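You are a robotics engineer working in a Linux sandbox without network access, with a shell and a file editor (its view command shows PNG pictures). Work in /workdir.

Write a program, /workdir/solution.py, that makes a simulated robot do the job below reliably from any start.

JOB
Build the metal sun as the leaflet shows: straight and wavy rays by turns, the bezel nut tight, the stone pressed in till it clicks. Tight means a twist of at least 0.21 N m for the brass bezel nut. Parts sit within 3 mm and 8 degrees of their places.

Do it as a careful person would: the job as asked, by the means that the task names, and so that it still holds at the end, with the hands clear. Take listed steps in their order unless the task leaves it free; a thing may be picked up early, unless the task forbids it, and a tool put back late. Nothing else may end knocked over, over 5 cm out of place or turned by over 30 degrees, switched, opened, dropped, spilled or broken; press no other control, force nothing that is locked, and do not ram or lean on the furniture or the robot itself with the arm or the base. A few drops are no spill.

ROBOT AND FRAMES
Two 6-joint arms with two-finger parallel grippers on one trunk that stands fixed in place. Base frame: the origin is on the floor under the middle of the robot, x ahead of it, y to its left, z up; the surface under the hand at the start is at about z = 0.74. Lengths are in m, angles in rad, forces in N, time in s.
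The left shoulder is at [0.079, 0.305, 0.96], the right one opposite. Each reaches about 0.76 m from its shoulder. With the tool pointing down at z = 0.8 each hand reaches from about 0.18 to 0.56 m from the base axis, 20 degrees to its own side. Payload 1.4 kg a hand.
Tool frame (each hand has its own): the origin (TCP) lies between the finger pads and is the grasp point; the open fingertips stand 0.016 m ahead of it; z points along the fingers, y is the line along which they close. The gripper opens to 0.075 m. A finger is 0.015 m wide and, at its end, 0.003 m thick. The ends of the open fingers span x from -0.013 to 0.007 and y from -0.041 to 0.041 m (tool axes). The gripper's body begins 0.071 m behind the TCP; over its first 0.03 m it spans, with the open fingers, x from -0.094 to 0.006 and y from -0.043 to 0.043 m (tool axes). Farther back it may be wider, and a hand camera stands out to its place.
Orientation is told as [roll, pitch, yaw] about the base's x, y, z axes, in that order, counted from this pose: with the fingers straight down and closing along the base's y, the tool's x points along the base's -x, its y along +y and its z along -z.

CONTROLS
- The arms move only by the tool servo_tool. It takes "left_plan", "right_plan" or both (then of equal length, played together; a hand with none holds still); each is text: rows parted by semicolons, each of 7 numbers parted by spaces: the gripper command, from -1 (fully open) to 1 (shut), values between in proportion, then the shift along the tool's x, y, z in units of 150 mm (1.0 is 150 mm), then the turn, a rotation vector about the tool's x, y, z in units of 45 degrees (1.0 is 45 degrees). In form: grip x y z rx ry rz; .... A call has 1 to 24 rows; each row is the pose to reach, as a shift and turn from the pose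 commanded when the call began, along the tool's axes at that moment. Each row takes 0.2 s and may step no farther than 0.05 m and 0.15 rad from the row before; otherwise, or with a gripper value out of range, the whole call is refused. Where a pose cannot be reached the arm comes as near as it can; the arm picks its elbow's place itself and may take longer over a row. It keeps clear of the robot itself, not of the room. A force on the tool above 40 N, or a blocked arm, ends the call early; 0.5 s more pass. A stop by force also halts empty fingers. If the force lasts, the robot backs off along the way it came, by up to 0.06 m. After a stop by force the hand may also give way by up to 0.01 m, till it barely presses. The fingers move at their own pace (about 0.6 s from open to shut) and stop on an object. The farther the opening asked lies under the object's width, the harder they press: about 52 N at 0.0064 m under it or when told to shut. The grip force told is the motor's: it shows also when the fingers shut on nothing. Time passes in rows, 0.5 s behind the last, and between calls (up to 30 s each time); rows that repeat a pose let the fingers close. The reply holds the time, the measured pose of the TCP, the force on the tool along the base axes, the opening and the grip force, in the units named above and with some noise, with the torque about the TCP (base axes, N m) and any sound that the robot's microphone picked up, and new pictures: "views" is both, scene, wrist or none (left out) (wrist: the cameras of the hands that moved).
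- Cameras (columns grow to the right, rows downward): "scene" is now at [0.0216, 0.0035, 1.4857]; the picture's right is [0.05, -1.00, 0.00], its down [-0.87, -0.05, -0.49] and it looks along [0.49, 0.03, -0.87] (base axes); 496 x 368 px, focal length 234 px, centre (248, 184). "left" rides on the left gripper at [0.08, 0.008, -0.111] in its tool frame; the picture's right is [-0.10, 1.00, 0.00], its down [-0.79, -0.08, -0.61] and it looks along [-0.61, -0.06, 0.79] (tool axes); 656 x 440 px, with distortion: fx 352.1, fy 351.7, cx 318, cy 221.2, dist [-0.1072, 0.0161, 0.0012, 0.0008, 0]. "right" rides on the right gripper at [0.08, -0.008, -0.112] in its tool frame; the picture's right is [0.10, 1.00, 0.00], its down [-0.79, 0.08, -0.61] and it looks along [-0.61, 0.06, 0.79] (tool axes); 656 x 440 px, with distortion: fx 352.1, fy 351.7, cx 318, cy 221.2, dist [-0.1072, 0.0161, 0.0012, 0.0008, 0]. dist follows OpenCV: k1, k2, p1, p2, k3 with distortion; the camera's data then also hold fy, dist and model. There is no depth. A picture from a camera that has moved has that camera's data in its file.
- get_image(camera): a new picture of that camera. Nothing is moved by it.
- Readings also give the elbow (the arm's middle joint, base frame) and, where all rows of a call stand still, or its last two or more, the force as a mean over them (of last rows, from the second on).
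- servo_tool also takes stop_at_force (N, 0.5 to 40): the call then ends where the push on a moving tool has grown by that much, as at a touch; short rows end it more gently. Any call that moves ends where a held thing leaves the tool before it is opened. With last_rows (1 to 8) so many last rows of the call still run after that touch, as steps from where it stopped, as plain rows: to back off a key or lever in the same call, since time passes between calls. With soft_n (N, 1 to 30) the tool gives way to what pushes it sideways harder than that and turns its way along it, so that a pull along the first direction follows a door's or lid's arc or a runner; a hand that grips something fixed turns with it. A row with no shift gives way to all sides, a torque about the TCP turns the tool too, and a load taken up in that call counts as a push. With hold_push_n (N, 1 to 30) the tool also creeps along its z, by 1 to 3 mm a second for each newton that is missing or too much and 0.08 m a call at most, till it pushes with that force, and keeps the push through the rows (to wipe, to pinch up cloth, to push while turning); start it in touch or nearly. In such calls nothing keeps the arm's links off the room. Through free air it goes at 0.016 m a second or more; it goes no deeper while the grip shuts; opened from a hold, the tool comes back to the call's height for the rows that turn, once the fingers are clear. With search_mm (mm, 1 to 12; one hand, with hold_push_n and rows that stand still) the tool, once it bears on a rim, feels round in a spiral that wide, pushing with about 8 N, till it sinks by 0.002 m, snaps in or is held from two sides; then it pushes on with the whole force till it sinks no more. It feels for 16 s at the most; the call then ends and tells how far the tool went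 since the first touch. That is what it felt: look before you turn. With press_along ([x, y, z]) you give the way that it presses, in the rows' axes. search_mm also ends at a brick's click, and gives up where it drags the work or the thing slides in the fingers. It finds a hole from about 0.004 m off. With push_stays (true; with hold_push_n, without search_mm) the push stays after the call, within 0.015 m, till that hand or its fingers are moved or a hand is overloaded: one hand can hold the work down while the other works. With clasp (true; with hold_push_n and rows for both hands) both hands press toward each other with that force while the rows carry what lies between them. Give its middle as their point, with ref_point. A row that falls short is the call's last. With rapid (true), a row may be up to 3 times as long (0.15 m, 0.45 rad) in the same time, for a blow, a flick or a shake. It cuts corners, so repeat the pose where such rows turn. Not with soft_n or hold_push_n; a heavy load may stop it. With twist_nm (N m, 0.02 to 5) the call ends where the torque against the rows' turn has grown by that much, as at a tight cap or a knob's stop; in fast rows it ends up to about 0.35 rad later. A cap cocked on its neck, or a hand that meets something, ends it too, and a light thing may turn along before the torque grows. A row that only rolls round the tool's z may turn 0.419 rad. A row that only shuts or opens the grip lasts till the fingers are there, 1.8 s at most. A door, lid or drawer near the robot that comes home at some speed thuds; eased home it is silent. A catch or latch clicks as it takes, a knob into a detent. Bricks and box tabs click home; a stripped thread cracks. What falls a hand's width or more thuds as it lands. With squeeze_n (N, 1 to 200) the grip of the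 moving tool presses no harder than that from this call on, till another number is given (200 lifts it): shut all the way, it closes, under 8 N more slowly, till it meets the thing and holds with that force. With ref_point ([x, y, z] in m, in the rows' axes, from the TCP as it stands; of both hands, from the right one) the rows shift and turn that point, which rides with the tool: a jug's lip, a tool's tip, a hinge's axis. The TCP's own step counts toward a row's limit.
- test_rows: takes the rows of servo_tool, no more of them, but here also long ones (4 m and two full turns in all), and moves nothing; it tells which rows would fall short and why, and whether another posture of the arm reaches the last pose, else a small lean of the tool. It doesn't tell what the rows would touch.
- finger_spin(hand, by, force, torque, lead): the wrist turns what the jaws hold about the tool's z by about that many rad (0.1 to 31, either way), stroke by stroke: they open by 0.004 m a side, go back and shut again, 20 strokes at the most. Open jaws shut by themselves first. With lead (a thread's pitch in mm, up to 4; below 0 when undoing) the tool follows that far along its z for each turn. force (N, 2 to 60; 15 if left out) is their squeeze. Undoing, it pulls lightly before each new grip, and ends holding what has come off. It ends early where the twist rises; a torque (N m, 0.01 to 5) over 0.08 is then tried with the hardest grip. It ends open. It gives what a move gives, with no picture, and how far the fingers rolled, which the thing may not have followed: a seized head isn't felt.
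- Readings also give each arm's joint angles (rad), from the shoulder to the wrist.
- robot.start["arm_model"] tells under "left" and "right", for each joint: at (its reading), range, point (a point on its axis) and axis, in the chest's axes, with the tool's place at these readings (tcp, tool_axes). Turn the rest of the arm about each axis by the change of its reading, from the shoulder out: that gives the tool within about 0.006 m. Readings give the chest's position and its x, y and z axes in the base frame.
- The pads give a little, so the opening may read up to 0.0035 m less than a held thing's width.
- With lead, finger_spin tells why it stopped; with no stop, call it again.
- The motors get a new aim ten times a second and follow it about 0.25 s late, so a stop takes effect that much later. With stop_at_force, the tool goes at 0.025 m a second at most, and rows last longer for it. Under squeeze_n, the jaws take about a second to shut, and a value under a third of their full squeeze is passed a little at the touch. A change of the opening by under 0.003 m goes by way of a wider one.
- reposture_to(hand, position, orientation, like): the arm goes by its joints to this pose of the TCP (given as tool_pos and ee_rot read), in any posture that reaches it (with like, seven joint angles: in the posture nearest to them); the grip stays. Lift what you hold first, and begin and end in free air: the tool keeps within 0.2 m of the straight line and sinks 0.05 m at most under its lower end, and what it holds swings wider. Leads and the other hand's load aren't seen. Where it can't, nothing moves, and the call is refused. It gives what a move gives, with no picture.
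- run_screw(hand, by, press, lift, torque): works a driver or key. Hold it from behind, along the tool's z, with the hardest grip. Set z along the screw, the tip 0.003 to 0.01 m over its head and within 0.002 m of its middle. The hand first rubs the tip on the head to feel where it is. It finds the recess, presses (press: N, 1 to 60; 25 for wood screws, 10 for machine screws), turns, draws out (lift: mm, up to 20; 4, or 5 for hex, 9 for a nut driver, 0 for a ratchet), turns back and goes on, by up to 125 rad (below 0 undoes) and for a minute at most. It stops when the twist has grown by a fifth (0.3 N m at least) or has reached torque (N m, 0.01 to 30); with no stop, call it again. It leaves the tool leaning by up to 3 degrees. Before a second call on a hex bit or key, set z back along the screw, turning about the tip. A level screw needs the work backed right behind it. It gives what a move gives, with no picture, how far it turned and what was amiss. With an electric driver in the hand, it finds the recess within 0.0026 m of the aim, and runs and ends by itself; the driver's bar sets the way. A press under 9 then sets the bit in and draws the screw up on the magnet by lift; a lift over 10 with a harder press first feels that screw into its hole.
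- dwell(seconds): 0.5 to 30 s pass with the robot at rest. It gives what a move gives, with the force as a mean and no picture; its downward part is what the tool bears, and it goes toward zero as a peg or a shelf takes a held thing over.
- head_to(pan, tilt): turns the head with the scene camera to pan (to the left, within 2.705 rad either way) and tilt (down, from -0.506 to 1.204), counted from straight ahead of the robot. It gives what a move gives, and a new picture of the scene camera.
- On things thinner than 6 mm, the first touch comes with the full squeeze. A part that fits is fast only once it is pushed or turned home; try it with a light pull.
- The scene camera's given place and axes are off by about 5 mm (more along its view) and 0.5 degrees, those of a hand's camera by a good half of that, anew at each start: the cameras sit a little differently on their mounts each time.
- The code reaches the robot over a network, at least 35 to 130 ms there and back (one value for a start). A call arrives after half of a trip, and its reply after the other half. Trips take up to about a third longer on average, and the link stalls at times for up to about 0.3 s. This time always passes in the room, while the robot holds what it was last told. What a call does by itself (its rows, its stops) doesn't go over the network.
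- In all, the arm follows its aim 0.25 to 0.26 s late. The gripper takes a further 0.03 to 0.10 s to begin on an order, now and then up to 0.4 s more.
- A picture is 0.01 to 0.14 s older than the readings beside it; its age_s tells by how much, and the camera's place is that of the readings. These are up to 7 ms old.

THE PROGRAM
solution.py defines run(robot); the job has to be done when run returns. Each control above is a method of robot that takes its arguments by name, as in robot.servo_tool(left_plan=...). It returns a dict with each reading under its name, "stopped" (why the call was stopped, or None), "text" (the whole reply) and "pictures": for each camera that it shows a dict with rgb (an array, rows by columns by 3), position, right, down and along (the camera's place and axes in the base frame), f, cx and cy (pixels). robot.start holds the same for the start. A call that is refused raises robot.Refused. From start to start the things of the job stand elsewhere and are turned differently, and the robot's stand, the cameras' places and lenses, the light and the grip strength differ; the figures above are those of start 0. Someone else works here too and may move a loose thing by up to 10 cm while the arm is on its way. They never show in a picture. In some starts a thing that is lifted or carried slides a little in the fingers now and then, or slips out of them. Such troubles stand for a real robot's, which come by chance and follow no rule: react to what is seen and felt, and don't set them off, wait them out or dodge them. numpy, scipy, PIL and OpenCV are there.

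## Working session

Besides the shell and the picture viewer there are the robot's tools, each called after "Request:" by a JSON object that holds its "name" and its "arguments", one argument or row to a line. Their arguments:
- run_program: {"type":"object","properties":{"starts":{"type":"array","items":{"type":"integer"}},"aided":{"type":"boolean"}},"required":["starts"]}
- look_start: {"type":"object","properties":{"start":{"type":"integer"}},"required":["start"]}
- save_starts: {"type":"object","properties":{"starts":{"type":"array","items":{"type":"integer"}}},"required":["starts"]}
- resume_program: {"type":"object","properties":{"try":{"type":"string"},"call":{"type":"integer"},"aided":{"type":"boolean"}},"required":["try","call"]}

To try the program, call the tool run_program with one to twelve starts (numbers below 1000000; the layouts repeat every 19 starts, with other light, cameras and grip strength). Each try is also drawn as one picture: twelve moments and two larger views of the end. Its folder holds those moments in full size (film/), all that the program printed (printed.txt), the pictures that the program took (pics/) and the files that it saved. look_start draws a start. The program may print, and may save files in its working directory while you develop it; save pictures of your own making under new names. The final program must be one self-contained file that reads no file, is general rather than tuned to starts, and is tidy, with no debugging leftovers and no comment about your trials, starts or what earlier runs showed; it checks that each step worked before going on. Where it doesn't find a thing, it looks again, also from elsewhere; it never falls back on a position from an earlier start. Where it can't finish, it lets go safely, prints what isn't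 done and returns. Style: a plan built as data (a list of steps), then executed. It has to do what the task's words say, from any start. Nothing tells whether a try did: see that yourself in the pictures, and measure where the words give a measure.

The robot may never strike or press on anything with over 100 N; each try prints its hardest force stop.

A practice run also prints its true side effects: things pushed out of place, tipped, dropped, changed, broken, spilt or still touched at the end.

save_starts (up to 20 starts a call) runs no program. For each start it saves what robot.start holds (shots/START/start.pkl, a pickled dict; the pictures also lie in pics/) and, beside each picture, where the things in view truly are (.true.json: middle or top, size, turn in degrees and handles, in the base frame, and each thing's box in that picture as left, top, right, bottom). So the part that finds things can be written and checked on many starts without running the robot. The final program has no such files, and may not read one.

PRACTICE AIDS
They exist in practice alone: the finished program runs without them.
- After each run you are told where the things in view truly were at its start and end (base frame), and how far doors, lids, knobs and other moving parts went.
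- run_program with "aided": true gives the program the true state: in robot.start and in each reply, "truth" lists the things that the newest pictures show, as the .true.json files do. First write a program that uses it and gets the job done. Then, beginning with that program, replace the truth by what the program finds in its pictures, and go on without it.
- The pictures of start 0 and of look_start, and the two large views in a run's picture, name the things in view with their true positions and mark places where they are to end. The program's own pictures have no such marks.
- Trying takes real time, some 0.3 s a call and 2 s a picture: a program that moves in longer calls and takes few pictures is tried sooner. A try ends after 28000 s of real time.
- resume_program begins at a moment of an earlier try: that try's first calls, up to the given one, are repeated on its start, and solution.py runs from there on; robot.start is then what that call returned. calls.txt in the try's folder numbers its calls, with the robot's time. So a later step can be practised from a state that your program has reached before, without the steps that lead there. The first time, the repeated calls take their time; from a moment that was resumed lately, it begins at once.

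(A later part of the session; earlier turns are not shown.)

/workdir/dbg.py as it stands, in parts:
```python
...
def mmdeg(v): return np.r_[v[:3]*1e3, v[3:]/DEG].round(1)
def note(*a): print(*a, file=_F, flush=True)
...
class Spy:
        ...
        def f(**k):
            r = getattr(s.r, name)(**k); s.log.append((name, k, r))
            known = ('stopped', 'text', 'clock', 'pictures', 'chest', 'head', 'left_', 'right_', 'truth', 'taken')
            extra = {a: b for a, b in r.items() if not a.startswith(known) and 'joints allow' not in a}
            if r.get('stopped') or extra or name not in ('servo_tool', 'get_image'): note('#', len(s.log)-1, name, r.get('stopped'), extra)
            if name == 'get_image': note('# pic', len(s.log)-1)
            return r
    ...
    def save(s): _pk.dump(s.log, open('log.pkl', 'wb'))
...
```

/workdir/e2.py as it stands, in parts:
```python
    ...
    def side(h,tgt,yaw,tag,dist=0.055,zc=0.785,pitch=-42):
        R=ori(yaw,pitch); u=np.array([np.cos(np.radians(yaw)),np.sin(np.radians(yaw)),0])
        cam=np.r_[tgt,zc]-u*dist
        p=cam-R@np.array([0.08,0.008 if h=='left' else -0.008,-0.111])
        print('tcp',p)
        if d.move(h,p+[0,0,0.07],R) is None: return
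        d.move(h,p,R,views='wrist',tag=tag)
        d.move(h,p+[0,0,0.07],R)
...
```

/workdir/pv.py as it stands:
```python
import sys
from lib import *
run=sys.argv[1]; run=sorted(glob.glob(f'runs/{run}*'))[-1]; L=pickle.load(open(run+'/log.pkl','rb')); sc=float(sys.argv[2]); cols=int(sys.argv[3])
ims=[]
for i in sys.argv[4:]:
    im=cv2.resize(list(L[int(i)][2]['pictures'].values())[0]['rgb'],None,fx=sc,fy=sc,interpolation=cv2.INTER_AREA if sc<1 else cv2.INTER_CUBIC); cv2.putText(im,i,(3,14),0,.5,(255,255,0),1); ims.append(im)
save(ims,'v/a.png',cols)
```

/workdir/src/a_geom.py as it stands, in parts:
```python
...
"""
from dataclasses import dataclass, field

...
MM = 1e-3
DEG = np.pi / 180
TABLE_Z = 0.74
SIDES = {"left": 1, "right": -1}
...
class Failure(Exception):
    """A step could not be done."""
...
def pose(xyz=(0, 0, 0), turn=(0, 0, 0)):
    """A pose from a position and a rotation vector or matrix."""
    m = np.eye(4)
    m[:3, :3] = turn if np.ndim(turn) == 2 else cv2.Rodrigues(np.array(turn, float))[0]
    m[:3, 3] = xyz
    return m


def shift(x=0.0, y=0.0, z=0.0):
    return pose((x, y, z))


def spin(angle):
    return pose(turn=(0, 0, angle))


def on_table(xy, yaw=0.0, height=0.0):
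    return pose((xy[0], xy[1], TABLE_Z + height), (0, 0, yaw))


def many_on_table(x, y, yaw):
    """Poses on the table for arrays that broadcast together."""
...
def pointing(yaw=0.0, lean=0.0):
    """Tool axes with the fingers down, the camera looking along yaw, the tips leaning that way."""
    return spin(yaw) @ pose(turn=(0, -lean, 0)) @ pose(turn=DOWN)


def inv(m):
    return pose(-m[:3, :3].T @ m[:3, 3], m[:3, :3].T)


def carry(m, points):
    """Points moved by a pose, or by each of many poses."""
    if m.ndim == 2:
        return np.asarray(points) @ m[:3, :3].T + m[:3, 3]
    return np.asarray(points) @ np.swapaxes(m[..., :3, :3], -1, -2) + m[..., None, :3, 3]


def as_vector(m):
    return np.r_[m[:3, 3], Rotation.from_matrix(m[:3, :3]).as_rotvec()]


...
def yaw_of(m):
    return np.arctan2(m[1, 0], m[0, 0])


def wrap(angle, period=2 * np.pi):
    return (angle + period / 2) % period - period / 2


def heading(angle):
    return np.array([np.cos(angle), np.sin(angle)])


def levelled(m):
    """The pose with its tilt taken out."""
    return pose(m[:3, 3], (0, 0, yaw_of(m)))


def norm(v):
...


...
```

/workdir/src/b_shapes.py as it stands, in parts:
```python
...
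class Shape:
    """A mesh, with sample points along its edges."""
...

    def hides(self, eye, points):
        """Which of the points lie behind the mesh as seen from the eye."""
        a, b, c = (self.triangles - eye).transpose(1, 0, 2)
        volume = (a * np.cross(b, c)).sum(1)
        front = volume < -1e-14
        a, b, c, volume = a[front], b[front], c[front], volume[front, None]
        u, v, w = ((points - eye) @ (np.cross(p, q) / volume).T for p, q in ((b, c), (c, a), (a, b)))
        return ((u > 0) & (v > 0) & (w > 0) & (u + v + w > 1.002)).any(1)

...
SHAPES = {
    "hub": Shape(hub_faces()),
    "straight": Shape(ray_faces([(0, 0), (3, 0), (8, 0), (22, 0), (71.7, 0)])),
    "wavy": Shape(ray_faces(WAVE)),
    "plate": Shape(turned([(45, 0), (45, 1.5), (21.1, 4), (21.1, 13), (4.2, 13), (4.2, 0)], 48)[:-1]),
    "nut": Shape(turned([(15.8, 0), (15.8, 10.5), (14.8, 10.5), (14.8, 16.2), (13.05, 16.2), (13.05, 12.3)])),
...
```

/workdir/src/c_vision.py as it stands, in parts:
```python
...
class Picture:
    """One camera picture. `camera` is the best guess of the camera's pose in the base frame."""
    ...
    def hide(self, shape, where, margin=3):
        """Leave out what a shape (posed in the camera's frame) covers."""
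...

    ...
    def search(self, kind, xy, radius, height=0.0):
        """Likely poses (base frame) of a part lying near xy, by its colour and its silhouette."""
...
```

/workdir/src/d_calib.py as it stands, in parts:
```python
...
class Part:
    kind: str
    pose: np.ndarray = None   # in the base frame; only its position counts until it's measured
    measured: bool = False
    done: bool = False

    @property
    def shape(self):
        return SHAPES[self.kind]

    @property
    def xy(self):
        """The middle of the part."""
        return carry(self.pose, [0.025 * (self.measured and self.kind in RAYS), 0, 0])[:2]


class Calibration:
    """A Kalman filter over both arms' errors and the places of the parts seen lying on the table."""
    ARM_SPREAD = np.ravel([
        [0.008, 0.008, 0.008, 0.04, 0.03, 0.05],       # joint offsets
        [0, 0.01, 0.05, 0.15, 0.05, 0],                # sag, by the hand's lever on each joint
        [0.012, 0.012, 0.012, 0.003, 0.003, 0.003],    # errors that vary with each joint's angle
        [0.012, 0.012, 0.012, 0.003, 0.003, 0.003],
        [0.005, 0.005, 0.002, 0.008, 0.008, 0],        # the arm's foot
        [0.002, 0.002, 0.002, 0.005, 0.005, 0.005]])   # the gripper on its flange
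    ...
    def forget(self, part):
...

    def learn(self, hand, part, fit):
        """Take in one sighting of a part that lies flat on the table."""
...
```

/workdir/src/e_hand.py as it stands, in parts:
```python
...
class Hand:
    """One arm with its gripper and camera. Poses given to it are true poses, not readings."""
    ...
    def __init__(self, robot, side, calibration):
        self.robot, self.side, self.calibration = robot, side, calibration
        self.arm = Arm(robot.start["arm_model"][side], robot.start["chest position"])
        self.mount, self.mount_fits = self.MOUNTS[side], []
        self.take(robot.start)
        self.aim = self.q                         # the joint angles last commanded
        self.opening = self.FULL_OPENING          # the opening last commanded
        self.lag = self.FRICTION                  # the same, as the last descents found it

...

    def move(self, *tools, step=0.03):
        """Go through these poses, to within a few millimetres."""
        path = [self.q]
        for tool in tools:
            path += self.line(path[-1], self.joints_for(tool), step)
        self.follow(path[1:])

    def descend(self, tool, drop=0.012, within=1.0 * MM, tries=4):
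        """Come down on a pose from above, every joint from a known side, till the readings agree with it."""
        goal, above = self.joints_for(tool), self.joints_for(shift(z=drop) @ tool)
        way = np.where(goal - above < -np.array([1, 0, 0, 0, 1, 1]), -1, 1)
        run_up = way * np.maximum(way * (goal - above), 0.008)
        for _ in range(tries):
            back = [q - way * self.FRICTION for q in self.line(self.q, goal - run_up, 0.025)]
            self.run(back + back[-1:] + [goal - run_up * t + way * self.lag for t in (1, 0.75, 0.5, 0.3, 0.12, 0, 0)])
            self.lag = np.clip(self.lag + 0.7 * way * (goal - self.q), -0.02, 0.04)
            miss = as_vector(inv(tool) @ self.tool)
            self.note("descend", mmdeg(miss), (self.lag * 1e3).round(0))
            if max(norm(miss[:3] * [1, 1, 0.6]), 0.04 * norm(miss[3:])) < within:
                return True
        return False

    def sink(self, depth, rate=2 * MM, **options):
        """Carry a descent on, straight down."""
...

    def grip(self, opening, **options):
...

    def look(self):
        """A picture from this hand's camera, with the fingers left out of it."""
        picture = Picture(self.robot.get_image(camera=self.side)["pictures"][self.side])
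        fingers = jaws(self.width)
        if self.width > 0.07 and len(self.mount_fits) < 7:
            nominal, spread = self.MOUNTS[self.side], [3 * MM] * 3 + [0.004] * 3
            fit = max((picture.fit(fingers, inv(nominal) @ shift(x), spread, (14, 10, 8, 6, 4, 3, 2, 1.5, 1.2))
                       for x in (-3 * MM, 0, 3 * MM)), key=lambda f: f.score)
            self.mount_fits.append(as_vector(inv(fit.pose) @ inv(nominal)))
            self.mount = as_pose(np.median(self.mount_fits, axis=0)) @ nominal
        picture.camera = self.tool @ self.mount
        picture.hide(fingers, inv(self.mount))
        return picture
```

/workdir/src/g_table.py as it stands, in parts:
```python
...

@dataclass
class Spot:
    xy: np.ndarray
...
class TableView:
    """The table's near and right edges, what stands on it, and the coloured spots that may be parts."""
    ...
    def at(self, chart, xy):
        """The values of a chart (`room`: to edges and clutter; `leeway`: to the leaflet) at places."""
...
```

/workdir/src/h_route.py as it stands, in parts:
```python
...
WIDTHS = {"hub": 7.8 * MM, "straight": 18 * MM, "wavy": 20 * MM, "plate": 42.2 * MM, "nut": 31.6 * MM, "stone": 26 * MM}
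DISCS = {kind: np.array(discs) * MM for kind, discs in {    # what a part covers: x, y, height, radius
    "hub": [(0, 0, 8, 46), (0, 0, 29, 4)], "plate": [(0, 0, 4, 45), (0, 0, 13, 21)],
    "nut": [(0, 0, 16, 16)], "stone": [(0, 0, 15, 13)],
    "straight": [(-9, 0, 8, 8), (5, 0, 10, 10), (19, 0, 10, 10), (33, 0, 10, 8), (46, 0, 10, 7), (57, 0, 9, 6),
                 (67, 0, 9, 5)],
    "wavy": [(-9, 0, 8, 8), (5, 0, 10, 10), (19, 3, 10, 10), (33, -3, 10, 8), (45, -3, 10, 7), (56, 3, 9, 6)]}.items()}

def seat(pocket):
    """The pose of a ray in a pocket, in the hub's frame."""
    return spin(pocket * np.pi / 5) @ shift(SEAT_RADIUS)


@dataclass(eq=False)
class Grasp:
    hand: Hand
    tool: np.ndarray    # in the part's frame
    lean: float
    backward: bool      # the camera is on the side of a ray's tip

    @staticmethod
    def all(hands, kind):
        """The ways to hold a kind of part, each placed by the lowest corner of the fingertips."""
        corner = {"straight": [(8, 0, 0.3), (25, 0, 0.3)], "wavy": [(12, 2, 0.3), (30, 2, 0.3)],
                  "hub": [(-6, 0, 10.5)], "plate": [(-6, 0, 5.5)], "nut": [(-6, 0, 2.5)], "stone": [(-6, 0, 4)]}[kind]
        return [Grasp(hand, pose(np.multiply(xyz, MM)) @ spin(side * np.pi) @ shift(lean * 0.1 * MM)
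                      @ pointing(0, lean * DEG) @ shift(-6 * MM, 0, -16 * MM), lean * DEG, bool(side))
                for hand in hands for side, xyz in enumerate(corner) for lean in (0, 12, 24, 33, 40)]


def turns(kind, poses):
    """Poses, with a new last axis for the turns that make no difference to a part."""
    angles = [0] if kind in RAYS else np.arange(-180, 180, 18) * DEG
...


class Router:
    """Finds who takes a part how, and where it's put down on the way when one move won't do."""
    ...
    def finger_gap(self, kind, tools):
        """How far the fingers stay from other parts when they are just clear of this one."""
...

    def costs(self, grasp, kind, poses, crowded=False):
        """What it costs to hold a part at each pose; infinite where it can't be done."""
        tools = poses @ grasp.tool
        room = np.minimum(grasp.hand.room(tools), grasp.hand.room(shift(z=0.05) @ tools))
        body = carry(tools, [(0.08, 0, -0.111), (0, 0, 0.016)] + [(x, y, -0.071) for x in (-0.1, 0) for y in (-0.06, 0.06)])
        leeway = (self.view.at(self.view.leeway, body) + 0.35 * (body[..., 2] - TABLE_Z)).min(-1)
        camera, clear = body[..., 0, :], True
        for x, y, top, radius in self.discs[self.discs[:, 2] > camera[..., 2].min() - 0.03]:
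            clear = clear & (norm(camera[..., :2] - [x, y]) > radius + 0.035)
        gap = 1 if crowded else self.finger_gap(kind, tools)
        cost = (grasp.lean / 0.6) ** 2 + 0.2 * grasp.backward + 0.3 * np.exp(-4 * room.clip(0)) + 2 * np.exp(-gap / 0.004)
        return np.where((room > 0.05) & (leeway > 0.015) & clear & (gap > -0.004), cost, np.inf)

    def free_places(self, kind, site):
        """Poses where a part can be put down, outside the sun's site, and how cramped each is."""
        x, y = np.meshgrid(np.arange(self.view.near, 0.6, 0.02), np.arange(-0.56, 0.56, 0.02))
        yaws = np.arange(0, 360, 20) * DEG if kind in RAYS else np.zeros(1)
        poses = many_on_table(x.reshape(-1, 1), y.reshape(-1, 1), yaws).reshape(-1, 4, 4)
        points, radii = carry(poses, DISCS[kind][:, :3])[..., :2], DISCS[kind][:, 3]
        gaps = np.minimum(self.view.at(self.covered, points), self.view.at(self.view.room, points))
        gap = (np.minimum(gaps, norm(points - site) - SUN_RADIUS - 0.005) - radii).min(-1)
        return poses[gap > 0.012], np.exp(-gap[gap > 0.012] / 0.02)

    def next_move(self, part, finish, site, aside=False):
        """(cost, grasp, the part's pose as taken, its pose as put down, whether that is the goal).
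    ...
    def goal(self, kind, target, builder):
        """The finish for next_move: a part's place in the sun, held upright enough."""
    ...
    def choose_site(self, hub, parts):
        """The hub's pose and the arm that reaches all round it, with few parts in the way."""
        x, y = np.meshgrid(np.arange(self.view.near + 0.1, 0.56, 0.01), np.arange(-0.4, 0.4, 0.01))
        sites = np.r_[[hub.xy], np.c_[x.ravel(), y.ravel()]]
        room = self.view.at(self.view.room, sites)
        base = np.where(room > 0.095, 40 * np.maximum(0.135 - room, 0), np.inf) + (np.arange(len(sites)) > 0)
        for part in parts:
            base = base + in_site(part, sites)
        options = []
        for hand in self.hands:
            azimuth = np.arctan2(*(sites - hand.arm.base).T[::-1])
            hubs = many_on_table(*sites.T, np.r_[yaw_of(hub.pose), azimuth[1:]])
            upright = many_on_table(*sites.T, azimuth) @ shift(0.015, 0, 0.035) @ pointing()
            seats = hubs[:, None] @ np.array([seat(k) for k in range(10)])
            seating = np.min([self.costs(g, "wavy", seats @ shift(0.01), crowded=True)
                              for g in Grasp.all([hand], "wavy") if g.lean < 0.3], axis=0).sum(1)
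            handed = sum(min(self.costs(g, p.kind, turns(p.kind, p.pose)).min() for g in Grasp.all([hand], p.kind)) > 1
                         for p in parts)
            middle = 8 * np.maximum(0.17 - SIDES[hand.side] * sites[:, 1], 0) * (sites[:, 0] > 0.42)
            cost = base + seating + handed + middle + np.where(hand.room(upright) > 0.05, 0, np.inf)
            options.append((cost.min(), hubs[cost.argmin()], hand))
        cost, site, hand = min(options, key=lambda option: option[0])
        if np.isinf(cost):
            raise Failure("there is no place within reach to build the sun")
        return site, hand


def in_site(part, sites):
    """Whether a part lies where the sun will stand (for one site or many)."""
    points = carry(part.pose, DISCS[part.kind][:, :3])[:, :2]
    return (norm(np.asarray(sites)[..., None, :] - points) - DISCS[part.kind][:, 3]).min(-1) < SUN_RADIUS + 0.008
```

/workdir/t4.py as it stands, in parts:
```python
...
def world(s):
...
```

```bash
cd /workdir
python - <<'E'
s=open('src/b_shapes.py').read()
s=s.replace('''    def hides(self''','''    @staticmethod
    def joined(members):
        """One shape out of (shape, pose) pairs."""
        whole = copy.copy(members[0][0])
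        for name in "corners", "points", "triangles":
            setattr(whole, name, np.concatenate([carry(m, getattr(shape, name)) for shape, m in members]))
        for name in "tangents", "left", "right":
            setattr(whole, name, np.concatenate([getattr(shape, name) @ m[:3, :3].T for shape, m in members]))
        whole.crease = np.concatenate([shape.crease for shape, _ in members])
        return whole

    def hides(self''')
open('src/b_shapes.py','w').write(s)
s=open('src/a_geom.py').read()
s=s.replace("from dataclasses import dataclass, field","import copy\nfrom dataclasses import dataclass")
s=s.replace('''def levelled(''','''def bearing(step):
    return np.arctan2(step[..., 1], step[..., 0])


def levelled(''')
open('src/a_geom.py','w').write(s)

s=open('src/d_calib.py').read()
a=s.index('    pose: np.ndarray = None'); b=s.index('class Calibration')
s=s[:a]+'''    pose: np.ndarray = None     # in the base frame; None while it isn't known
    place: np.ndarray = None    # in the hub's frame, once it's built in

    @property
    def shape(self):
        return SHAPES[self.kind]

    @property
    def xy(self):
        """The middle of the part."""
        return carry(self.pose, [0.025 * (self.kind in RAYS), 0, 0])[:2]


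'''+s[b:]
open('src/d_calib.py','w').write(s)

s=open('src/h_route.py').read()
s=s.replace("for lean in (0, 12, 24, 33, 40)]","for lean in (0, 12, 24, 33, 40, 45)]")
a=s.index('    def costs('); b=s.index('    def free_places(')
s=s[:a]+'''    def room(self, hand, tools):
        """The room left to the joints' limits at these poses; none where the hand would touch something."""
        room = np.minimum(hand.room(tools), hand.room(shift(z=0.04) @ tools))
        body, radii = carry(tools, HAND_BODY[:, :3]), HAND_BODY[:, 3]
        leeway = self.view.at(self.view.leeway, body) + 0.35 * (body[..., 2] - TABLE_Z) - radii
        clear, low = leeway > 0.006, body[..., 1:, 2] - radii[1:]
        for x, y, top, radius in self.discs[self.discs[:, 2] > low.min(initial=1) - 0.004]:
            clear[..., 1:] &= (low > top + 0.004) | (norm(body[..., 1:, :2] - [x, y]) > radius + radii[1:] + 0.008)
        return np.where(clear.all(-1), room, 0)

    def costs(self, grasp, kind, poses, crowded=False):
        """What it costs to hold a part at each pose; infinite where it can't be done."""
        tools = poses @ grasp.tool
        room, gap = self.room(grasp.hand, tools), 1 if crowded else self.finger_gap(kind, tools)
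        cost = (grasp.lean / 0.6) ** 2 + 0.2 * grasp.backward + 0.3 * np.exp(-4 * room.clip(0)) + 2 * np.exp(-gap / 0.004)
        return np.where((room > 0.05) & (gap > -0.004), cost, np.inf)

    def taking_cost(self, kind, poses):
        return np.min([self.costs(g, kind, turns(kind, poses)).min(-1) for g in Grasp.all(self.hands, kind)], axis=0)

    def best_rake(self, part):
        """(hand, the tool's poses at both ends) of a fingertip stroke that draws a part within reach."""
        discs, strokes, ends, crowding = DISCS[part.kind][part.kind in ("hub", "plate"):], [], [], []
        for hand, swerve, x in itertools.product(self.hands, (-0.6, -0.3, 0, 0.3, 0.6),
                                                 (-0.006, 0.004, 0.012, 0.019, 0.03, 0.042) if part.kind in RAYS else [0]):
            touch = carry(part.pose, [x, 0, 0])[:2]
            outward = bearing(touch - hand.arm.base)
            away = heading(outward + swerve)
            along, across = ((carry(part.pose, discs[:, :3])[:, :2] - touch) @ [away, [-away[1], away[0]]] @ np.diag([1, 1])).T
            along, across = ((carry(part.pose, discs[:, :3])[:, :2] - touch) @ np.transpose([away, [-away[1], away[0]]])).T
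            depth = np.where(np.abs(across) < discs[:, 3] + 0.008, along + discs[:, 3], 0).max()
            lift = part.pose[2, 3] - TABLE_Z + {"hub": 0.012, "plate": 0.006}.get(part.kind, -0.001)
            tip = on_table(touch + (depth + 0.012) * away, height=lift)
            tools = np.array([tip @ pointing(outward, tilt * DEG) @ spin(roll * DEG) @ shift(-6 * MM, 0, -16 * MM)
                              for tilt in (10, 20, 30, 38, 45, 50) for roll in (-60, 60)])
            tools = tools[self.room(hand, tools) > 0.05]
            moved, gap = part.pose, self.view.at(self.covered, tip[:2, 3]) - 0.004
            for length in np.arange(1, 11) * 0.01 if len(tools) else []:
                moved = pushed(part.kind, moved, x, -0.01 * away)
                points = carry(moved, DISCS[part.kind][:, :3])
                gap = min(gap, (self.view.at(self.covered, points) - DISCS[part.kind][:, 3]).min())
                strokes.append((hand, tools[0], shift(*(-(length + 0.018) * away)) @ tools[0]))
                ends.append([moved, shift(*(0.012 * away)) @ moved])
                crowding.append(np.exp(-gap / 0.008) + 4 * length + swerve ** 2 + 20 * max(depth - 0.012, 0)
                                + 30 * max(norm(carry(moved, [0.02, 0, 0])[:2] - hand.arm.base) - 0.55, 0))
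        if not strokes:
            raise Failure("the %s lies out of reach" % NAMES[part.kind])
        return strokes[np.argmin(np.minimum(self.taking_cost(part.kind, np.array(ends)), 4).mean(1) + crowding)]

'''+s[b:]
s=s.replace("            along, across = ((carry(part.pose, discs[:, :3])[:, :2] - touch) @ [away, [-away[1], away[0]]] @ np.diag([1, 1])).T\n","")
s=s.replace('''def in_site(''','''def pushed(kind, where, x, step):
    """A part's pose after the point x on its axis is dragged by a small step."""
    lever = where[:2, 0] * (x - 0.019) * (kind in RAYS)
    angle = (lever[0] * step[1] - lever[1] * step[0]) / (lever @ lever + 0.019 ** 2)
    return shift(*step) @ where @ shift(x) @ spin(angle) @ shift(-x)


def in_site(''')
s=s.replace('''

def seat(''','''HAND_BODY = np.array([(0, 0, 16, 3), (88, 0, -112, 22)]      # balls in the tool frame: tips, camera, body
                     + [(x, y, -83, 12) for x in (-85, -3) for y in (-40, 40)]) * MM


def seat(''',1)
s=s.replace('''azimuth = np.arctan2(*(sites - hand.arm.base).T[::-1])
            hubs = many_on_table(*sites.T, np.r_[yaw_of(hub.pose), azimuth[1:]])
            upright = many_on_table(*sites.T, azimuth) @ shift(0.015, 0, 0.035) @ pointing()
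            seats = hubs[:, None] @ np.array([seat(k) for k in range(10)])''','''hubs = many_on_table(*sites.T, bearing(sites - hand.arm.base))
            upright = hubs @ shift(0.015, 0, 0.035) @ pointing()
            seats = hubs[:, None] @ np.array([seat(k / 2) for k in range(20)])''')
s=s.replace("if g.lean < 0.3], axis=0).sum(1)","if g.lean < 0.3], axis=0).sum(1) / 2")
open('src/h_route.py','w').write(s)
s=open('src/a_geom.py').read()
s=s.replace("import copy\n","import copy\nimport itertools\n")
open('src/a_geom.py','w').write(s)
s=open('src/b_shapes.py').read()
s+='''NAMES = {"hub": "hub", "straight": "straight ray", "wavy": "wavy ray", "plate": "face plate", "nut": "bezel nut",
         "stone": "stone"}
'''
open('src/b_shapes.py','w').write(s)
s=open('src/e_hand.py').read()
s=s.replace('''        self.lag = self.FRICTION ''','''        self.part = self.held = None              # what it holds, and that thing's pose in the tool frame
        self.lag = self.FRICTION ''')
s=s.replace('''    def descend(''','''    def travel(self, tool, height=0.05):
        """Go to a pose with the fingertips at least this high on the way."""
        ends = [shift(z=max(TABLE_Z + height - carry(m, [0, 0, 0.016])[2], 0)) @ m for m in (self.tool, tool)]
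        rise = [ends[0]] if ends[0][2, 3] > self.tool[2, 3] + 0.004 and self.room(ends[0]) > 0.02 else []
        self.move(*rise, ends[1], *[tool] * int(ends[1][2, 3] > tool[2, 3]))

    def park(self):
        sign = SIDES[self.side]
        rest = shift(0.17, 0.56 * sign, 0.98) @ pointing(60 * DEG * sign)
        if norm(self.tool[:3, 3] - rest[:3, 3]) > 0.04:
            self.travel(rest, 0.07)

    def descend(''')
s=s.replace("def move(self, *tools, step=0.03):","def move(self, *tools, step=0.036):")
open('src/e_hand.py','w').write(s)
E
cat > src/f_see.py <<'E'


# ---------------------------------------------------------------- measuring parts

WIDE, FINE = (10, 8, 6, 6, 4, 4, 3, 2, 1.5, 1.2), (3, 2, 1.5, 1.2)


def spread_of(kind, across, up, tilt, turn):
    return [across, across, up, tilt, tilt, turn if kind in RAYS + ("hub",) else 1e-4]


def locate(picture, kind, xy, radius, taken=()):
    """The fit of a part that lies near xy but not at one of the taken places, or None."""
    guesses = picture.search(kind, xy, radius)
    if kind == "hub":
        guesses = [guess @ spin(yaw * DEG) for guess in guesses[:1] for yaw in range(0, 36, 9)]
    for scale in 1, 0.92, 1.08:
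        found = []
        for guess in guesses:
            guess = inv(picture.camera) @ guess
            guess[:3, 3] *= scale
            fit = picture.fit(SHAPES[kind], guess, spread_of(kind, 0.005, 0.01, 0.05, 0.1), WIDE)
            seen = Part(kind, picture.camera @ fit.pose)
            if fit.share > 0.75 and fit.score > 50 and all(norm(seen.xy - other) > 0.014 for other in taken):
                found.append((2 * norm(seen.xy - xy) - fit.share, len(found), fit))
        if found:
            return min(found)[2]
    return None


def measure(hand, picture, part, xy, radius, taken=()):
    """Find a part in a hand's picture, learn from it, and note its pose as that hand sees it from here."""
    fit = locate(picture, part.kind, xy, radius, taken)
    if fit is None:
        return False
    chi = hand.calibration.learn(hand, part, fit)
    picture.camera = hand.tool @ hand.mount
    guess = inv(picture.camera) @ levelled(picture.camera @ fit.pose)
    fit = picture.fit(part.shape, guess, spread_of(part.kind, 0.005, 0.002, 0.006, 0.1), FINE)
    part.pose = levelled(picture.camera @ fit.pose)
    hand.note("measure", hand.side[0], part.kind, mmdeg(as_vector(picture.camera @ fit.pose)), round(fit.share, 2), int(chi))
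    return True


def measure_held(hand, picture):
    """Note how the part sits between the fingers, and leave it out of the picture from here on."""
    kind, shape, before = hand.part.kind, hand.part.shape, hand.held
    pivot = shift(0.018 * (kind in RAYS))
    guesses = [before @ pivot @ spin(a) @ inv(pivot) for a in ((0, -0.1, 0.1) if kind in RAYS else [0])]
    fit = max((picture.fit(shape, inv(hand.mount) @ guess, spread_of(kind, 0.004, 0.002, 0.05 if kind in RAYS else 0.01, 0.15),
                           (12,) + WIDE) for guess in guesses), key=lambda f: f.score)
    hand.held = hand.mount @ fit.pose
    hand.note("held", kind, mmdeg(as_vector(inv(before) @ hand.held)), round(fit.share, 2), int(fit.score))
    if fit.share < 0.65:
        raise Failure("the %s isn't seen between the fingers" % NAMES[kind])
    picture.hide(shape, fit.pose)
E
cat > src/i_work.py <<'E'


# ---------------------------------------------------------------- the work

class Workshop:
    """What is known of the table, and the skills that change it."""

    def __init__(self, robot):
        self.robot, self.calibration = robot, Calibration()
        self.hands = [Hand(robot, side, self.calibration) for side in SIDES]
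        self.parts = [Part(kind) for kind in ("hub", "plate", "nut", "stone") + RAYS * 5]
        self.hub = self.parts[0]
        self.offset = np.zeros(2)      # from the head camera's idea of a place to the hands'
        self.view = self.site = self.builder = self.inspector = None
        self.glances = 0

    def loose(self, *kinds):
        return [p for p in self.parts[1:] if p.place is None and p.pose is not None and p.kind in (kinds or NAMES)]

    def built(self):
        return [p for p in self.parts if p.place is not None]

    def router(self, *without):
        return Router(self.hands, self.view, [p for p in self.parts if p.pose is not None and p not in without])

    def use(self, hand):
        for other in self.hands:
            if other is not hand:
                other.park()
        return hand

    def lose(self, part):
        part.pose = part.place = None
        self.calibration.forget(part)

    # ---- looking

    def look_at(self, xy, hand=None, turn=0.0, height=0.075):
        """Hold a hand's camera over a place; returns the hand and its picture."""
        hand = self.use(hand or min(self.hands, key=lambda h: norm(xy - h.arm.base)))
        outward, router = bearing(xy - hand.arm.base), self.router()
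        for lean, short, yaw in itertools.product((0, 10, 20, 28, 35), (0, 0.02), (turn, 0)):
            tool = on_table(xy, outward + yaw, height + 0.016) @ shift(-short - lean * 2.4 * MM) @ pointing(0, lean * DEG)
            if router.room(hand, tool) > 0.08:
                hand.opening = hand.FULL_OPENING
                hand.travel(tool)
                return hand, hand.look()
        raise Failure("a place on the table can't be looked at")

    def identify(self, spot, wanted):
        """Look closely at a spot; if one of the wanted parts lies there, note its pose."""
        self.glances += 1
        hand, picture = self.look_at(spot.xy, turn=(0, 1.0, -1.0)[self.glances % 3])
        for kind in spot.kinds:
            part = next((p for p in wanted if p.kind == kind and p.pose is None), None)
            taken = [p.xy for p in self.parts if p.pose is not None]
            if part and measure(hand, picture, part, spot.xy, max(spot.size, 0.04), taken):
                return part
        return None

    def survey(self):
        """Check with the head camera that all lies where it's thought to; find what doesn't."""
        self.use(None)
        reply = self.robot.head_to(pan=0.0, tilt=1.05)
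        self.view = TableView(Picture(reply["pictures"]["scene"]), self.offset)
        spots, pairs = list(self.view.spots), []
        for part in self.loose() + [self.hub] * (self.hub.pose is not None):
            spot = min(self.view.spots, key=lambda s: norm(s.xy - part.xy) - s.size)
            if norm(spot.xy - part.xy) > max(0.022, spot.size - 0.03):
                self.lose(part)
            elif spot in spots:
                spots.remove(spot)
                pairs += [part.xy - spot.xy] * (spot.size < 0.055)
        for spot in sorted(spots, key=lambda s: s.xy[1]) + self.view.spots:
            missing = [p for p in self.parts if p.pose is None]
            part = self.identify(spot, missing) if missing else None
            pairs += [part.xy - spot.xy] if part else []
        self.offset = self.offset + (np.median(pairs, axis=0) if len(pairs) > 2 else 0)
        self.view = TableView(Picture(reply["pictures"]["scene"]), self.offset)
        Hand.note("survey", len(self.view.spots), (self.offset * 1e3).round(1), [p.kind for p in self.parts if p.pose is None])
        missing = [NAMES[p.kind] for p in self.parts if p.pose is None]
        if missing:
            raise Failure("not found: " + ", ".join(missing))

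    def sun(self):
        return Shape.joined([(self.hub.shape, np.eye(4))] + [(p.shape, p.place) for p in self.built()])

    def track_sun(self, picture, loosely=False):
        """Fit the hub with all that is built into it, from where it was last seen."""
        sun, guess = self.sun(), inv(picture.camera) @ levelled(self.hub.pose)
        spread = [0.004, 0.004, 0.002, 0.01, 0.01, 0.03 if loosely else 0.01]
        fit = picture.fit(sun, guess, spread, WIDE)
        for x, y in [(1, 0), (-1, 0), (0, 1), (0, -1)] if fit.share < 0.8 else []:
            fit = max(fit, picture.fit(sun, guess @ shift(0.005 * x, 0.005 * y), spread, WIDE), key=lambda f: f.score)
        Hand.note("sun", mmdeg(as_vector(inv(self.hub.pose) @ picture.camera @ fit.pose)), round(fit.share, 2), int(fit.score))
        if fit.share < 0.65:
            raise Failure("the sun isn't where it was")
        self.hub.pose = picture.camera @ fit.pose
        for part in self.built():
            part.pose = self.hub.pose @ part.place
        return fit

    def inspect(self, hand, *parts, turn=0.0):
        """Measure the sun from above, and how each of these built-in parts sits in it."""
        hand, picture = self.look_at(self.hub.xy, hand, turn)
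        whole = self.track_sun(picture, loosely=True)
        self.inspector, found = hand, {}
        for part in parts:
            others = Shape.joined([(self.hub.shape, np.eye(4))] + [(p.shape, p.place) for p in self.built() if p is not part])
            fit = picture.fit(part.shape, whole.pose @ part.place, spread_of(part.kind, 0.003, 0.003, 0.03, 0.05), WIDE,
                              [(others, whole.pose)])
            found[part] = inv(whole.pose) @ fit.pose if fit.share > 0.65 else None
            Hand.note("sits", part.kind, mmdeg(as_vector(inv(part.place) @ inv(whole.pose) @ fit.pose)), round(fit.share, 2))
        return found

    # ---- handling loose parts

    def take(self, part, grasp, where):
        """Pick a part up; `where` is its pose, turned as the grasp was planned."""
        hand = self.use(grasp.hand)
        gap = self.router(part).finger_gap(part.kind, where @ grasp.tool)
        hand.opening = min(WIDTHS[part.kind] + np.clip(gap + 0.008, 0.007, 0.018), hand.FULL_OPENING)
        hand.travel(shift(z=0.03) @ where @ grasp.tool)
        before = part.pose
        if not measure(hand, hand.look(), part, part.xy, 0.015):
            self.lose(part)
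            raise Failure("the %s is no longer where it was" % NAMES[part.kind])
        where = part.pose if part.kind in RAYS else pose(part.pose[:3, 3], where[:3, :3])
        if norm(part.pose[:2, 3] - before[:2, 3]) > 0.01:
            raise Failure("the %s has moved" % NAMES[part.kind])
        hand.descend(where @ grasp.tool, within=1.8 * MM, tries=3)
        hand.grip(0)
        self.calibration.forget(part)
        Hand.note("take", hand.side[0], part.kind, int(grasp.lean / DEG), "B" * grasp.backward, hand.width)
        if abs(hand.width - WIDTHS[part.kind] + 0.001) > 0.003:
            self.lose(part)
            raise Failure("the fingers didn't close on the " + NAMES[part.kind])
        hand.part, hand.held = part, inv(hand.tool) @ part.pose
        hand.held[1, 3] = (inv(grasp.tool) @ inv(where) @ part.pose)[1, 3]
        hand.move(shift(z=0.012) @ hand.tool, step=0.006)

    def holding_at(self, hand, where, tool):
        """The tool's pose that has the held part level at `where`; a round part keeps the tool's heading."""
        if hand.part.kind not in RAYS:
            where = where @ spin(yaw_of(inv(where) @ tool @ hand.held))
        return where @ inv(hand.held)

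    def carry_to(self, hand, tool, under):
        """Carry the held part to a pose of the tool, with its underside just above what it passes."""
        start, end = (hand.tool @ hand.held)[:2, 3], (tool @ hand.held)[:2, 3]
        discs = self.router(hand.part).discs
        near = (norm(np.linspace(start, end, 30)[:, None] - discs[:, :2]) - discs[:, 3]).min(0) < 0.09
        height = max(discs[near, 2].max(initial=TABLE_Z) + 0.012 - TABLE_Z, under, 0.015)
        hand.travel(tool, height + (carry(tool, [0, 0, 0.016]) - (tool @ hand.held)[:3, 3])[2])

    def let_go(self, hand):
        hand.grip(hand.width + 0.011)
        hand.part = hand.held = None
        hand.move(shift(z=0.03) @ hand.tool, step=0.008)

    def put_down(self, hand, where, tool):
        """Set the held part on the table and look where it has come to lie."""
        part, tool = hand.part, self.holding_at(hand, where, tool)
        self.carry_to(hand, shift(z=0.015) @ tool, 0)
        hand.move(shift(z=-0.003) @ tool, step=0.004)
        part.pose = levelled(hand.tool @ hand.held)
        self.let_go(hand)
        if not measure(hand, hand.look(), part, part.xy, 0.015):
            self.lose(part)
            raise Failure("the %s isn't seen where it was put down" % NAMES[part.kind])

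    def rake(self, part):
        """Draw a part that can't be grasped towards the robot with a fingertip."""
        hand, first, last = self.router(part).best_rake(part)
        if not measure(*self.look_at(part.xy, hand, height=0.055), part, part.xy, 0.03):
            self.lose(part)
            raise Failure("the %s is no longer where it was" % NAMES[part.kind])
        hand, first, last = self.router(part).best_rake(part)
        Hand.note("rake", hand.side[0], part.kind, (first[:3, 3] * 1e3).round(), (last[:3, 3] * 1e3).round(), np.arccos(-first[2, 2]) / DEG)
        self.use(hand).opening = 0
        hand.travel(shift(z=0.025) @ first)
        hand.descend(shift(z=0.003) @ first, drop=0.015, within=2.5 * MM, tries=2)
        self.calibration.forget(part)
        hand.move(first, last, step=0.006)
        hand.move(last + (first - last) * 0.01 / norm((first - last)[:3, 3]) + shift(z=0.02) - np.eye(4), step=0.008)
        near = part.xy + 0.6 * (last - first)[:2, 3]
        if not measure(*self.look_at(near, hand), part, near, 0.045, [p.xy for p in self.loose() if p is not part]):
            self.lose(part)
            raise Failure("the %s isn't seen after drawing it nearer" % NAMES[part.kind])

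    def fetch(self, part, target, aside=False):
        """Get a part into a hand that can set it on the target, or with aside only out of the site.

        Returns that hand and the planned pose of its tool.
        """
        for _ in range(8):
            router = self.router(part)
            cost, grasp, here, there, final = router.next_move(
                part, router.goal(part.kind, target, self.builder), self.site[:2, 3], aside)
            if np.isinf(cost):
                self.rake(part)
                continue
            if final and part is not self.hub and self.inspector is not grasp.hand:
                self.inspect(grasp.hand)
            self.take(part, grasp, here)
            if final:
                return grasp.hand, there @ grasp.tool
            self.put_down(grasp.hand, there, there @ grasp.tool)
            if aside:
                return None
        raise Failure("the %s can't be brought to its place" % NAMES[part.kind])

    # ---- building

    def line_up(self, hand, place, tool, clear, within):
        """Hold the part `clear` above its place in the sun, to within so much sideways as the camera sees it."""
        self.carry_to(hand, shift(z=clear + 0.01) @ self.holding_at(hand, self.hub.pose @ place, tool), 0)
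        for attempt in range(8):
            picture = hand.look()
            measure_held(hand, picture)
            self.track_sun(picture)
            miss = inv(self.hub.pose @ place) @ hand.tool @ hand.held
            Hand.note("MISS", mmdeg(as_vector(miss)))
            points = [(-0.014, 0, 0), (0, 0, 0)] if hand.part.kind in RAYS else [(0, 0, 0)]
            if attempt and norm((carry(miss, points) - points)[:, :2] * [0.6 if hand.part.kind in RAYS else 1, 1]).max() < within * (1 + attempt / 10):
                break
            hand.descend(shift(z=clear) @ self.holding_at(hand, self.hub.pose @ place, tool), within=within, tries=3)
        return miss[2, 3]

    def set_in(self, hand, place, tool, clear, within):
        """Lower the held part into its place, lining it up anew if it comes to rest too high."""
        for _ in range(4):
            height, start = self.line_up(hand, place, tool, clear, within), hand.tool[2, 3]
            hand.sink(height + 0.004)
            Hand.note("SUNK", round(height * 1e3, 1), round((start - hand.tool[2, 3]) * 1e3, 1), hand.reply[hand.side + "_force"])
            if start - hand.tool[2, 3] > height - 0.003:
                return
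        raise Failure("the %s doesn't go into its place" % NAMES[hand.part.kind])

    def confirm(self, hand, part, place):
        """Let go, and check that the part sits in its place."""
        self.let_go(hand)
        part.place = place
        found = self.inspect(hand, part)[part]
        if found is None or not sits_well(part.kind, inv(place) @ found):
            self.lose(part)
            raise Failure("the %s doesn't sit in its place" % NAMES[part.kind])
        part.place = found

    def prepare(self):
        """Choose where to build, bring everything within reach, clear the site and set the hub there."""
        for _ in range(8):
            far = [p for p in self.loose() + [self.hub] if np.isinf(self.router(p).taking_cost(p.kind, p.pose))]
            if not far:
                break
            self.rake(min(far, key=lambda p: p.xy[0]))
        if self.site is None:
            self.site, self.builder = self.router(*self.parts).choose_site(self.hub, self.loose())
            Hand.note("site", self.builder.side, self.site[:2, 3])
        self.clear_site()
        if norm(self.hub.xy - self.site[:2, 3]) > 0.008:
            hand, tool = self.fetch(self.hub, self.site)
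            self.put_down(hand, self.site, tool)
        for turn in 1.0, -1.0, 0:
            measure(*self.look_at(self.hub.xy, self.builder, turn), self.hub, self.hub.xy, 0.02)
        self.site, self.inspector = on_table(self.hub.xy, yaw_of(self.site)), self.builder

    def clear_site(self):
        while True:
            inside = [p for p in self.loose() if in_site(p, self.site[:2, 3])]
            if not inside:
                return
            part = min(inside, key=lambda p: self.router(p).taking_cost(p.kind, p.pose))
            self.fetch(part, self.site @ PLACES.get(part.kind, seat(0)), aside=True)

    def add_ray(self, kind, pocket):
        self.clear_site()
        target = levelled(self.hub.pose) @ seat(pocket)

        def effort(part):
            router = self.router(part)
            finish = router.goal(kind, target, self.builder)
            return min([4.0] + [router.costs(g, kind, part.pose) + finish(g)[0] for g in Grasp.all(self.hands, kind)]) \
                + norm(part.xy - self.hub.xy)

        part = min(self.loose(kind), key=effort)
        hand, tool = self.fetch(part, target)
        self.set_in(hand, seat(pocket) @ shift(0.4 * MM), tool, 0.008, 0.6 * MM)
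        self.confirm(hand, part, seat(pocket))

    def add_plate(self):
        part, = self.loose("plate")
        self.clear_site()
        for ray, found in self.inspect(self.builder, *self.built()).items():
            ray.place = ray.place if found is None else found
        hand, tool = self.fetch(part, levelled(self.hub.pose) @ PLACES["plate"])
        self.set_in(hand, PLACES["plate"], tool, 0.024, 0.6 * MM)
        self.confirm(hand, part, PLACES["plate"])


PLACES = {"plate": shift(z=7.7 * MM), "nut": shift(z=20.7 * MM), "stone": shift(z=33 * MM)}


def sits_well(kind, miss):
    miss = as_vector(miss)
    return norm(miss[:3]) < 2.2 * MM and norm(miss[3:] * [1, 1, kind in RAYS]) < 5 * DEG
E
cat > src/z_plan.py <<'E'


# ---------------------------------------------------------------- the plan

PLAN = [("set the hub where it can be worked on", Workshop.prepare, ())]
PLAN += [("put a %s ray into pocket %d" % (kind, pocket + 1), Workshop.add_ray, (kind, pocket))
         for first, kind in enumerate(RAYS) for pocket in range(first, 10, 2)]
PLAN += [("put the face plate on", Workshop.add_plate, ())]


def build(shop):
    for title, step, arguments in PLAN:
        for attempt in range(4):
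            try:
                Hand.note("=====", title)
                shop.survey()
                step(shop, *arguments)
                break
            except Failure as trouble:
                print("Trouble (%s): %s" % (title, trouble))
                Hand.note("TROUBLE", trouble)
                for hand in shop.hands:
                    if hand.part:
                        return
                    hand.grip(max(hand.width + 0.01, hand.opening) if hand.width < 0.06 else 0.075)
        else:
            return
    shop.use(None)
E
cat > x3.py <<'E'
def run(robot):
    robot=Spy(robot); shop=Workshop(robot)
    try: build(shop)
    finally: robot.save()
E
sed -i 's/^@dataclass\nclass Spot/@dataclass(eq=False)\nclass Spot/' src/g_table.py; python - <<'E'
s=open('/workdir/src/g_table.py').read().replace("@dataclass\nclass Spot","@dataclass(eq=False)\nclass Spot"); open('/workdir/src/g_table.py','w').write(s)
E
cat > t4b.py <<'E'
from t4 import *
for s in range(19):
    hands,parts,V=world(s); out=[]
    for p in parts:
        Rt=Router(hands,V,[o for o in parts if o is not p])
        if np.isinf(Rt.taking_cost(p.kind,p.pose)):
            t0=time.time()
            try:
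                h,a,b=Rt.best_rake(p); d=(b-a)[:2,3]; out.append('%s r%.2f %s tilt%d len%d dir%d |'%(p.kind[:3],norm(p.xy-h.arm.base),h.side[0],np.arccos(-a[2,2])/DEG+.5,norm(d)*1e3,wrap(bearing(-d)-bearing(p.xy-h.arm.base))/DEG))
            except Failure as e: out.append(str(e))
    print(s,*out)
E
python t4b.py; sh build.sh x3.py
```

```text
0
1 str r0.63 r tilt38 len117 dir1 | wav r0.58 r tilt30 len97 dir18 | the wavy ray lies out of reach
2 wav r0.57 l tilt30 len78 dir0 |
3 wav r0.57 l tilt30 len88 dir0 |
4 wav r0.65 r tilt45 len118 dir-1 |
5 str r0.57 r tilt20 len78 dir-1 |
6
7 wav r0.59 r tilt30 len107 dir16 |
8 pla r0.68 l tilt50 len118 dir-34 | wav r0.58 r tilt30 len98 dir0 |
9 str r0.65 r tilt45 len118 dir33 |
10 wav r0.55 r tilt20 len37 dir0 |
11
12 wav r0.59 l tilt30 len58 dir1 | wav r0.65 r tilt45 len118 dir1 |
13 str r0.55 l tilt20 len37 dir0 | str r0.65 r tilt45 len77 dir0 | wav r0.53 r tilt20 len57 dir3 |
14 str r0.63 l tilt38 len117 dir16 | wav r0.63 r tilt38 len118 dir0 | the wavy ray lies out of reach
15
16
17 wav r0.59 r tilt30 len98 dir0 |
18 str r0.59 r tilt30 len97 dir-1 | wav r0.55 r tilt20 len78 dir0 | wav r0.58 l tilt30 len97 dir1 |
```

Request:
{"name": "run_program", "arguments": {
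  "starts": [0,3],
  "aided": true
}}

```text
start 0: the program crashed; ended at 173 s after 78 calls; force stops 0; side effects: none; picture: runs/009_start0/film.png
truly, at the start (base frame, m): sun hub middle [0.376, -0.014, 0.754], turned -94.0 degrees; straight brass ray middle [0.403, 0.302, 0.745], turned 90.0 degrees; wavy copper ray middle [0.457, -0.265, 0.745], turned -83.0 degrees; straight brass ray middle [0.385, -0.243, 0.745], turned -91.0 degrees; wavy copper ray middle [0.41, 0.126, 0.745], turned -173.0 degrees; straight brass ray middle [0.57, -0.011, 0.745], turned -114.0 degrees; wavy copper ray middle [0.306, -0.234, 0.745], turned -67.0 degrees; straight brass ray middle [0.61, -0.128, 0.745], turned -112.0 degrees; wavy copper ray middle [0.585, 0.107, 0.745], turned 6.0 degrees; straight brass ray middle [0.454, -0.023, 0.745], turned -88.0 degrees; wavy copper ray middle [0.379, -0.143, 0.745], turned 29.0 degrees; copper face plate middle [0.467, 0.47, 0.747], turned 27.0 degrees; brass bezel nut middle [0.447, -0.344, 0.748], turned -73.0 degrees; turquoise centre stone middle [0.395, -0.454, 0.748], turned 55.0 degrees; polish tin middle [0.42, 0.675, 0.748], turned -98.0 degrees
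truly, at the end (base frame, m): sun hub middle [0.4, -0.058, 0.754], turned 54.0 degrees; straight brass ray middle [0.403, 0.302, 0.745], turned 90.0 degrees; wavy copper ray middle [0.457, -0.265, 0.745], turned -83.0 degrees; straight brass ray middle [0.385, -0.243, 0.745], turned -91.0 degrees; wavy copper ray middle [0.41, 0.126, 0.745], turned -173.0 degrees; straight brass ray middle [0.57, -0.011, 0.745], turned -114.0 degrees; wavy copper ray middle [0.306, -0.234, 0.745], turned -67.0 degrees; straight brass ray middle [0.61, -0.128, 0.745], turned -112.0 degrees; wavy copper ray middle [0.585, 0.107, 0.745], turned 6.0 degrees; straight brass ray middle [0.511, 0.229, 0.745], turned 79.0 degrees; wavy copper ray middle [0.531, -0.239, 0.745], turned -81.0 degrees; copper face plate middle [0.467, 0.47, 0.747], turned 27.0 degrees; brass bezel nut middle [0.447, -0.344, 0.748], turned -73.0 degrees; turquoise centre stone middle [0.395, -0.454, 0.748], turned 55.0 degrees; polish tin middle [0.42, 0.675, 0.748], turned -98.0 degrees; teal mailer right lid wing middle [0.346, 0.865, 0.741], turned to 0.0 degrees (shut 90.0, open 0.0)
truly, parts that move: teal mailer lid flap turns from 90 (shut) to 0 (open) degrees: -0 at the start, -0 to -0 on the way, -0 at the end; teal mailer right lid wing turns from 90 (shut) to 0 (open) degrees: 0 at the start, 0 to 0 on the way, 0 at the end
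Traceback (most recent call last):
  File "solution.py", line 1389, in run
    try: build(shop)
         ~~~~~^^^^^^
  File "solution.py", line 1344, in build
    shop.survey()
    ~~~~~~~~~~~^^
  File "solution.py", line 1095, in survey
    pairs += [part.xy - spot.xy] * (spot.size < 0.055)
             ~~~~~~~~~~~~~~~~~~~~^~~~~~~~~~~~~~~~~~~~~
TypeError: can't multiply sequence by non-int of type 'numpy.bool'

start 3: the program crashed; ended at 46 s after 23 calls; force stops 1, the hardest at 40 N; side effects: none; picture: runs/009_start3/film.png
truly, at the start (base frame, m): sun hub middle [0.475, 0.182, 0.754], turned -80.0 degrees; straight brass ray middle [0.354, 0.332, 0.745], turned 97.0 degrees; wavy copper ray middle [0.549, -0.134, 0.745], turned -10.0 degrees; straight brass ray middle [0.354, 0.007, 0.745], turned 66.0 degrees; wavy copper ray middle [0.474, 0.381, 0.745], turned 88.0 degrees; straight brass ray middle [0.593, 0.361, 0.745], turned -153.0 degrees; wavy copper ray middle [0.434, -0.089, 0.745], turned 18.0 degrees; straight brass ray middle [0.564, -0.022, 0.745], turned 157.0 degrees; wavy copper ray middle [0.626, 0.217, 0.745], turned 77.0 degrees; straight brass ray middle [0.485, 0.273, 0.745], turned 17.0 degrees; wavy copper ray middle [0.595, 0.075, 0.745], turned -27.0 degrees; copper face plate middle [0.472, 0.504, 0.747], turned -42.0 degrees; brass bezel nut middle [0.419, -0.157, 0.748], turned 159.0 degrees; turquoise centre stone middle [0.447, -0.24, 0.748], turned -113.0 degrees
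truly, at the end (base frame, m): sun hub middle [0.475, 0.182, 0.754], turned -80.0 degrees; straight brass ray middle [0.354, 0.332, 0.745], turned 97.0 degrees; wavy copper ray middle [0.549, -0.134, 0.745], turned -10.0 degrees; straight brass ray middle [0.354, 0.007, 0.745], turned 66.0 degrees; wavy copper ray middle [0.474, 0.381, 0.745], turned 88.0 degrees; straight brass ray middle [0.593, 0.361, 0.745], turned -153.0 degrees; wavy copper ray middle [0.434, -0.089, 0.745], turned 18.0 degrees; straight brass ray middle [0.564, -0.022, 0.745], turned 157.0 degrees; wavy copper ray middle [0.626, 0.217, 0.745], turned 77.0 degrees; straight brass ray middle [0.485, 0.273, 0.745], turned 17.0 degrees; wavy copper ray middle [0.595, 0.075, 0.745], turned -27.0 degrees; copper face plate middle [0.472, 0.504, 0.747], turned -42.0 degrees; brass bezel nut middle [0.419, -0.157, 0.748], turned 159.0 degrees; turquoise centre stone middle [0.447, -0.24, 0.748], turned -113.0 degrees
Trouble (set the hub where it can be worked on): the right arm was stopped: stopped in row 18 (right hand): the force on the tool passed its limit at 40 N (the readings are from after the stop); the commanded pose is now the measured one
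Trouble (set the hub where it can be worked on): the right arm was stopped: stopped in row 19 (right hand): the arm was blocked (forearm on something outside); the commanded pose is now the measured one
Traceback (most recent call last):
  File "solution.py", line 1389, in run
    try: build(shop)
         ~~~~~^^^^^^
  File "solution.py", line 1344, in build
    shop.survey()
    ~~~~~~~~~~~^^
  File "solution.py", line 1095, in survey
    pairs += [part.xy - spot.xy] * (spot.size < 0.055)
             ~~~~~~~~~~~~~~~~~~~~^~~~~~~~~~~~~~~~~~~~~
TypeError: can't multiply sequence by non-int of type 'numpy.bool'
```

```bash
cd /workdir; for d in $(ls -d runs/* | tail -2); do echo $d; grep -v -E '^(descend|# pic|measure|held|sun)' $d/dbg.txt | cut -c1-150; done
```

```text
runs/009_start0
===== set the hub where it can be worked on
# 3 head_to None {}
survey 14 [-1.1  0.7] []
site right [ 0.393 -0.06 ]
take r wavy 0  0.0195
take l straight 0  0.0172
take r hub 0  0.007
===== put a straight ray into pocket 1
# 78 head_to None {}
runs/009_start3
===== set the hub where it can be worked on
# 2 servo_tool stopped in row 18 (right hand): the force on the tool passed its limit at 40 N (the readings are from after the stop); the commanded po
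TROUBLE the right arm was stopped: stopped in row 18 (right hand): the force on the tool passed its limit at 40 N (the readings are from after the sto
# 3 servo_tool None {'stops so far': '1, the hardest at 40 N'}
# 4 servo_tool None {'stops so far': '1, the hardest at 40 N'}
===== set the hub where it can be worked on
# 5 head_to None {'stops so far': '1, the hardest at 40 N'}
# 6 servo_tool None {'stops so far': '1, the hardest at 40 N'}
# 7 servo_tool None {'stops so far': '1, the hardest at 40 N'}
# 9 servo_tool None {'stops so far': '1, the hardest at 40 N'}
# 11 servo_tool None {'stops so far': '1, the hardest at 40 N'}
# 13 servo_tool None {'stops so far': '1, the hardest at 40 N'}
# 15 servo_tool None {'stops so far': '1, the hardest at 40 N'}
# 17 servo_tool None {'stops so far': '1, the hardest at 40 N'}
# 19 servo_tool stopped in row 19 (right hand): the arm was blocked (forearm on something outside); the commanded pose is now the measured one {'the r
TROUBLE the right arm was stopped: stopped in row 19 (right hand): the arm was blocked (forearm on something outside); the commanded pose is now the m
# 20 servo_tool None {'stops so far': '2, the hardest at 40 N'}
# 21 servo_tool None {'stops so far': '2, the hardest at 40 N'}
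===== set the hub where it can be worked on
# 22 servo_tool None {'the right forearm leant on something, up to 37 N': '', 'hardest press of base, trunk or arm so far': '37 N', 'stops so far': '2
# 23 head_to None {'the right forearm leant on something, up to 36 N': '', 'hardest press of base, trunk or arm so far': '37 N', 'stops so far': '2, t
```

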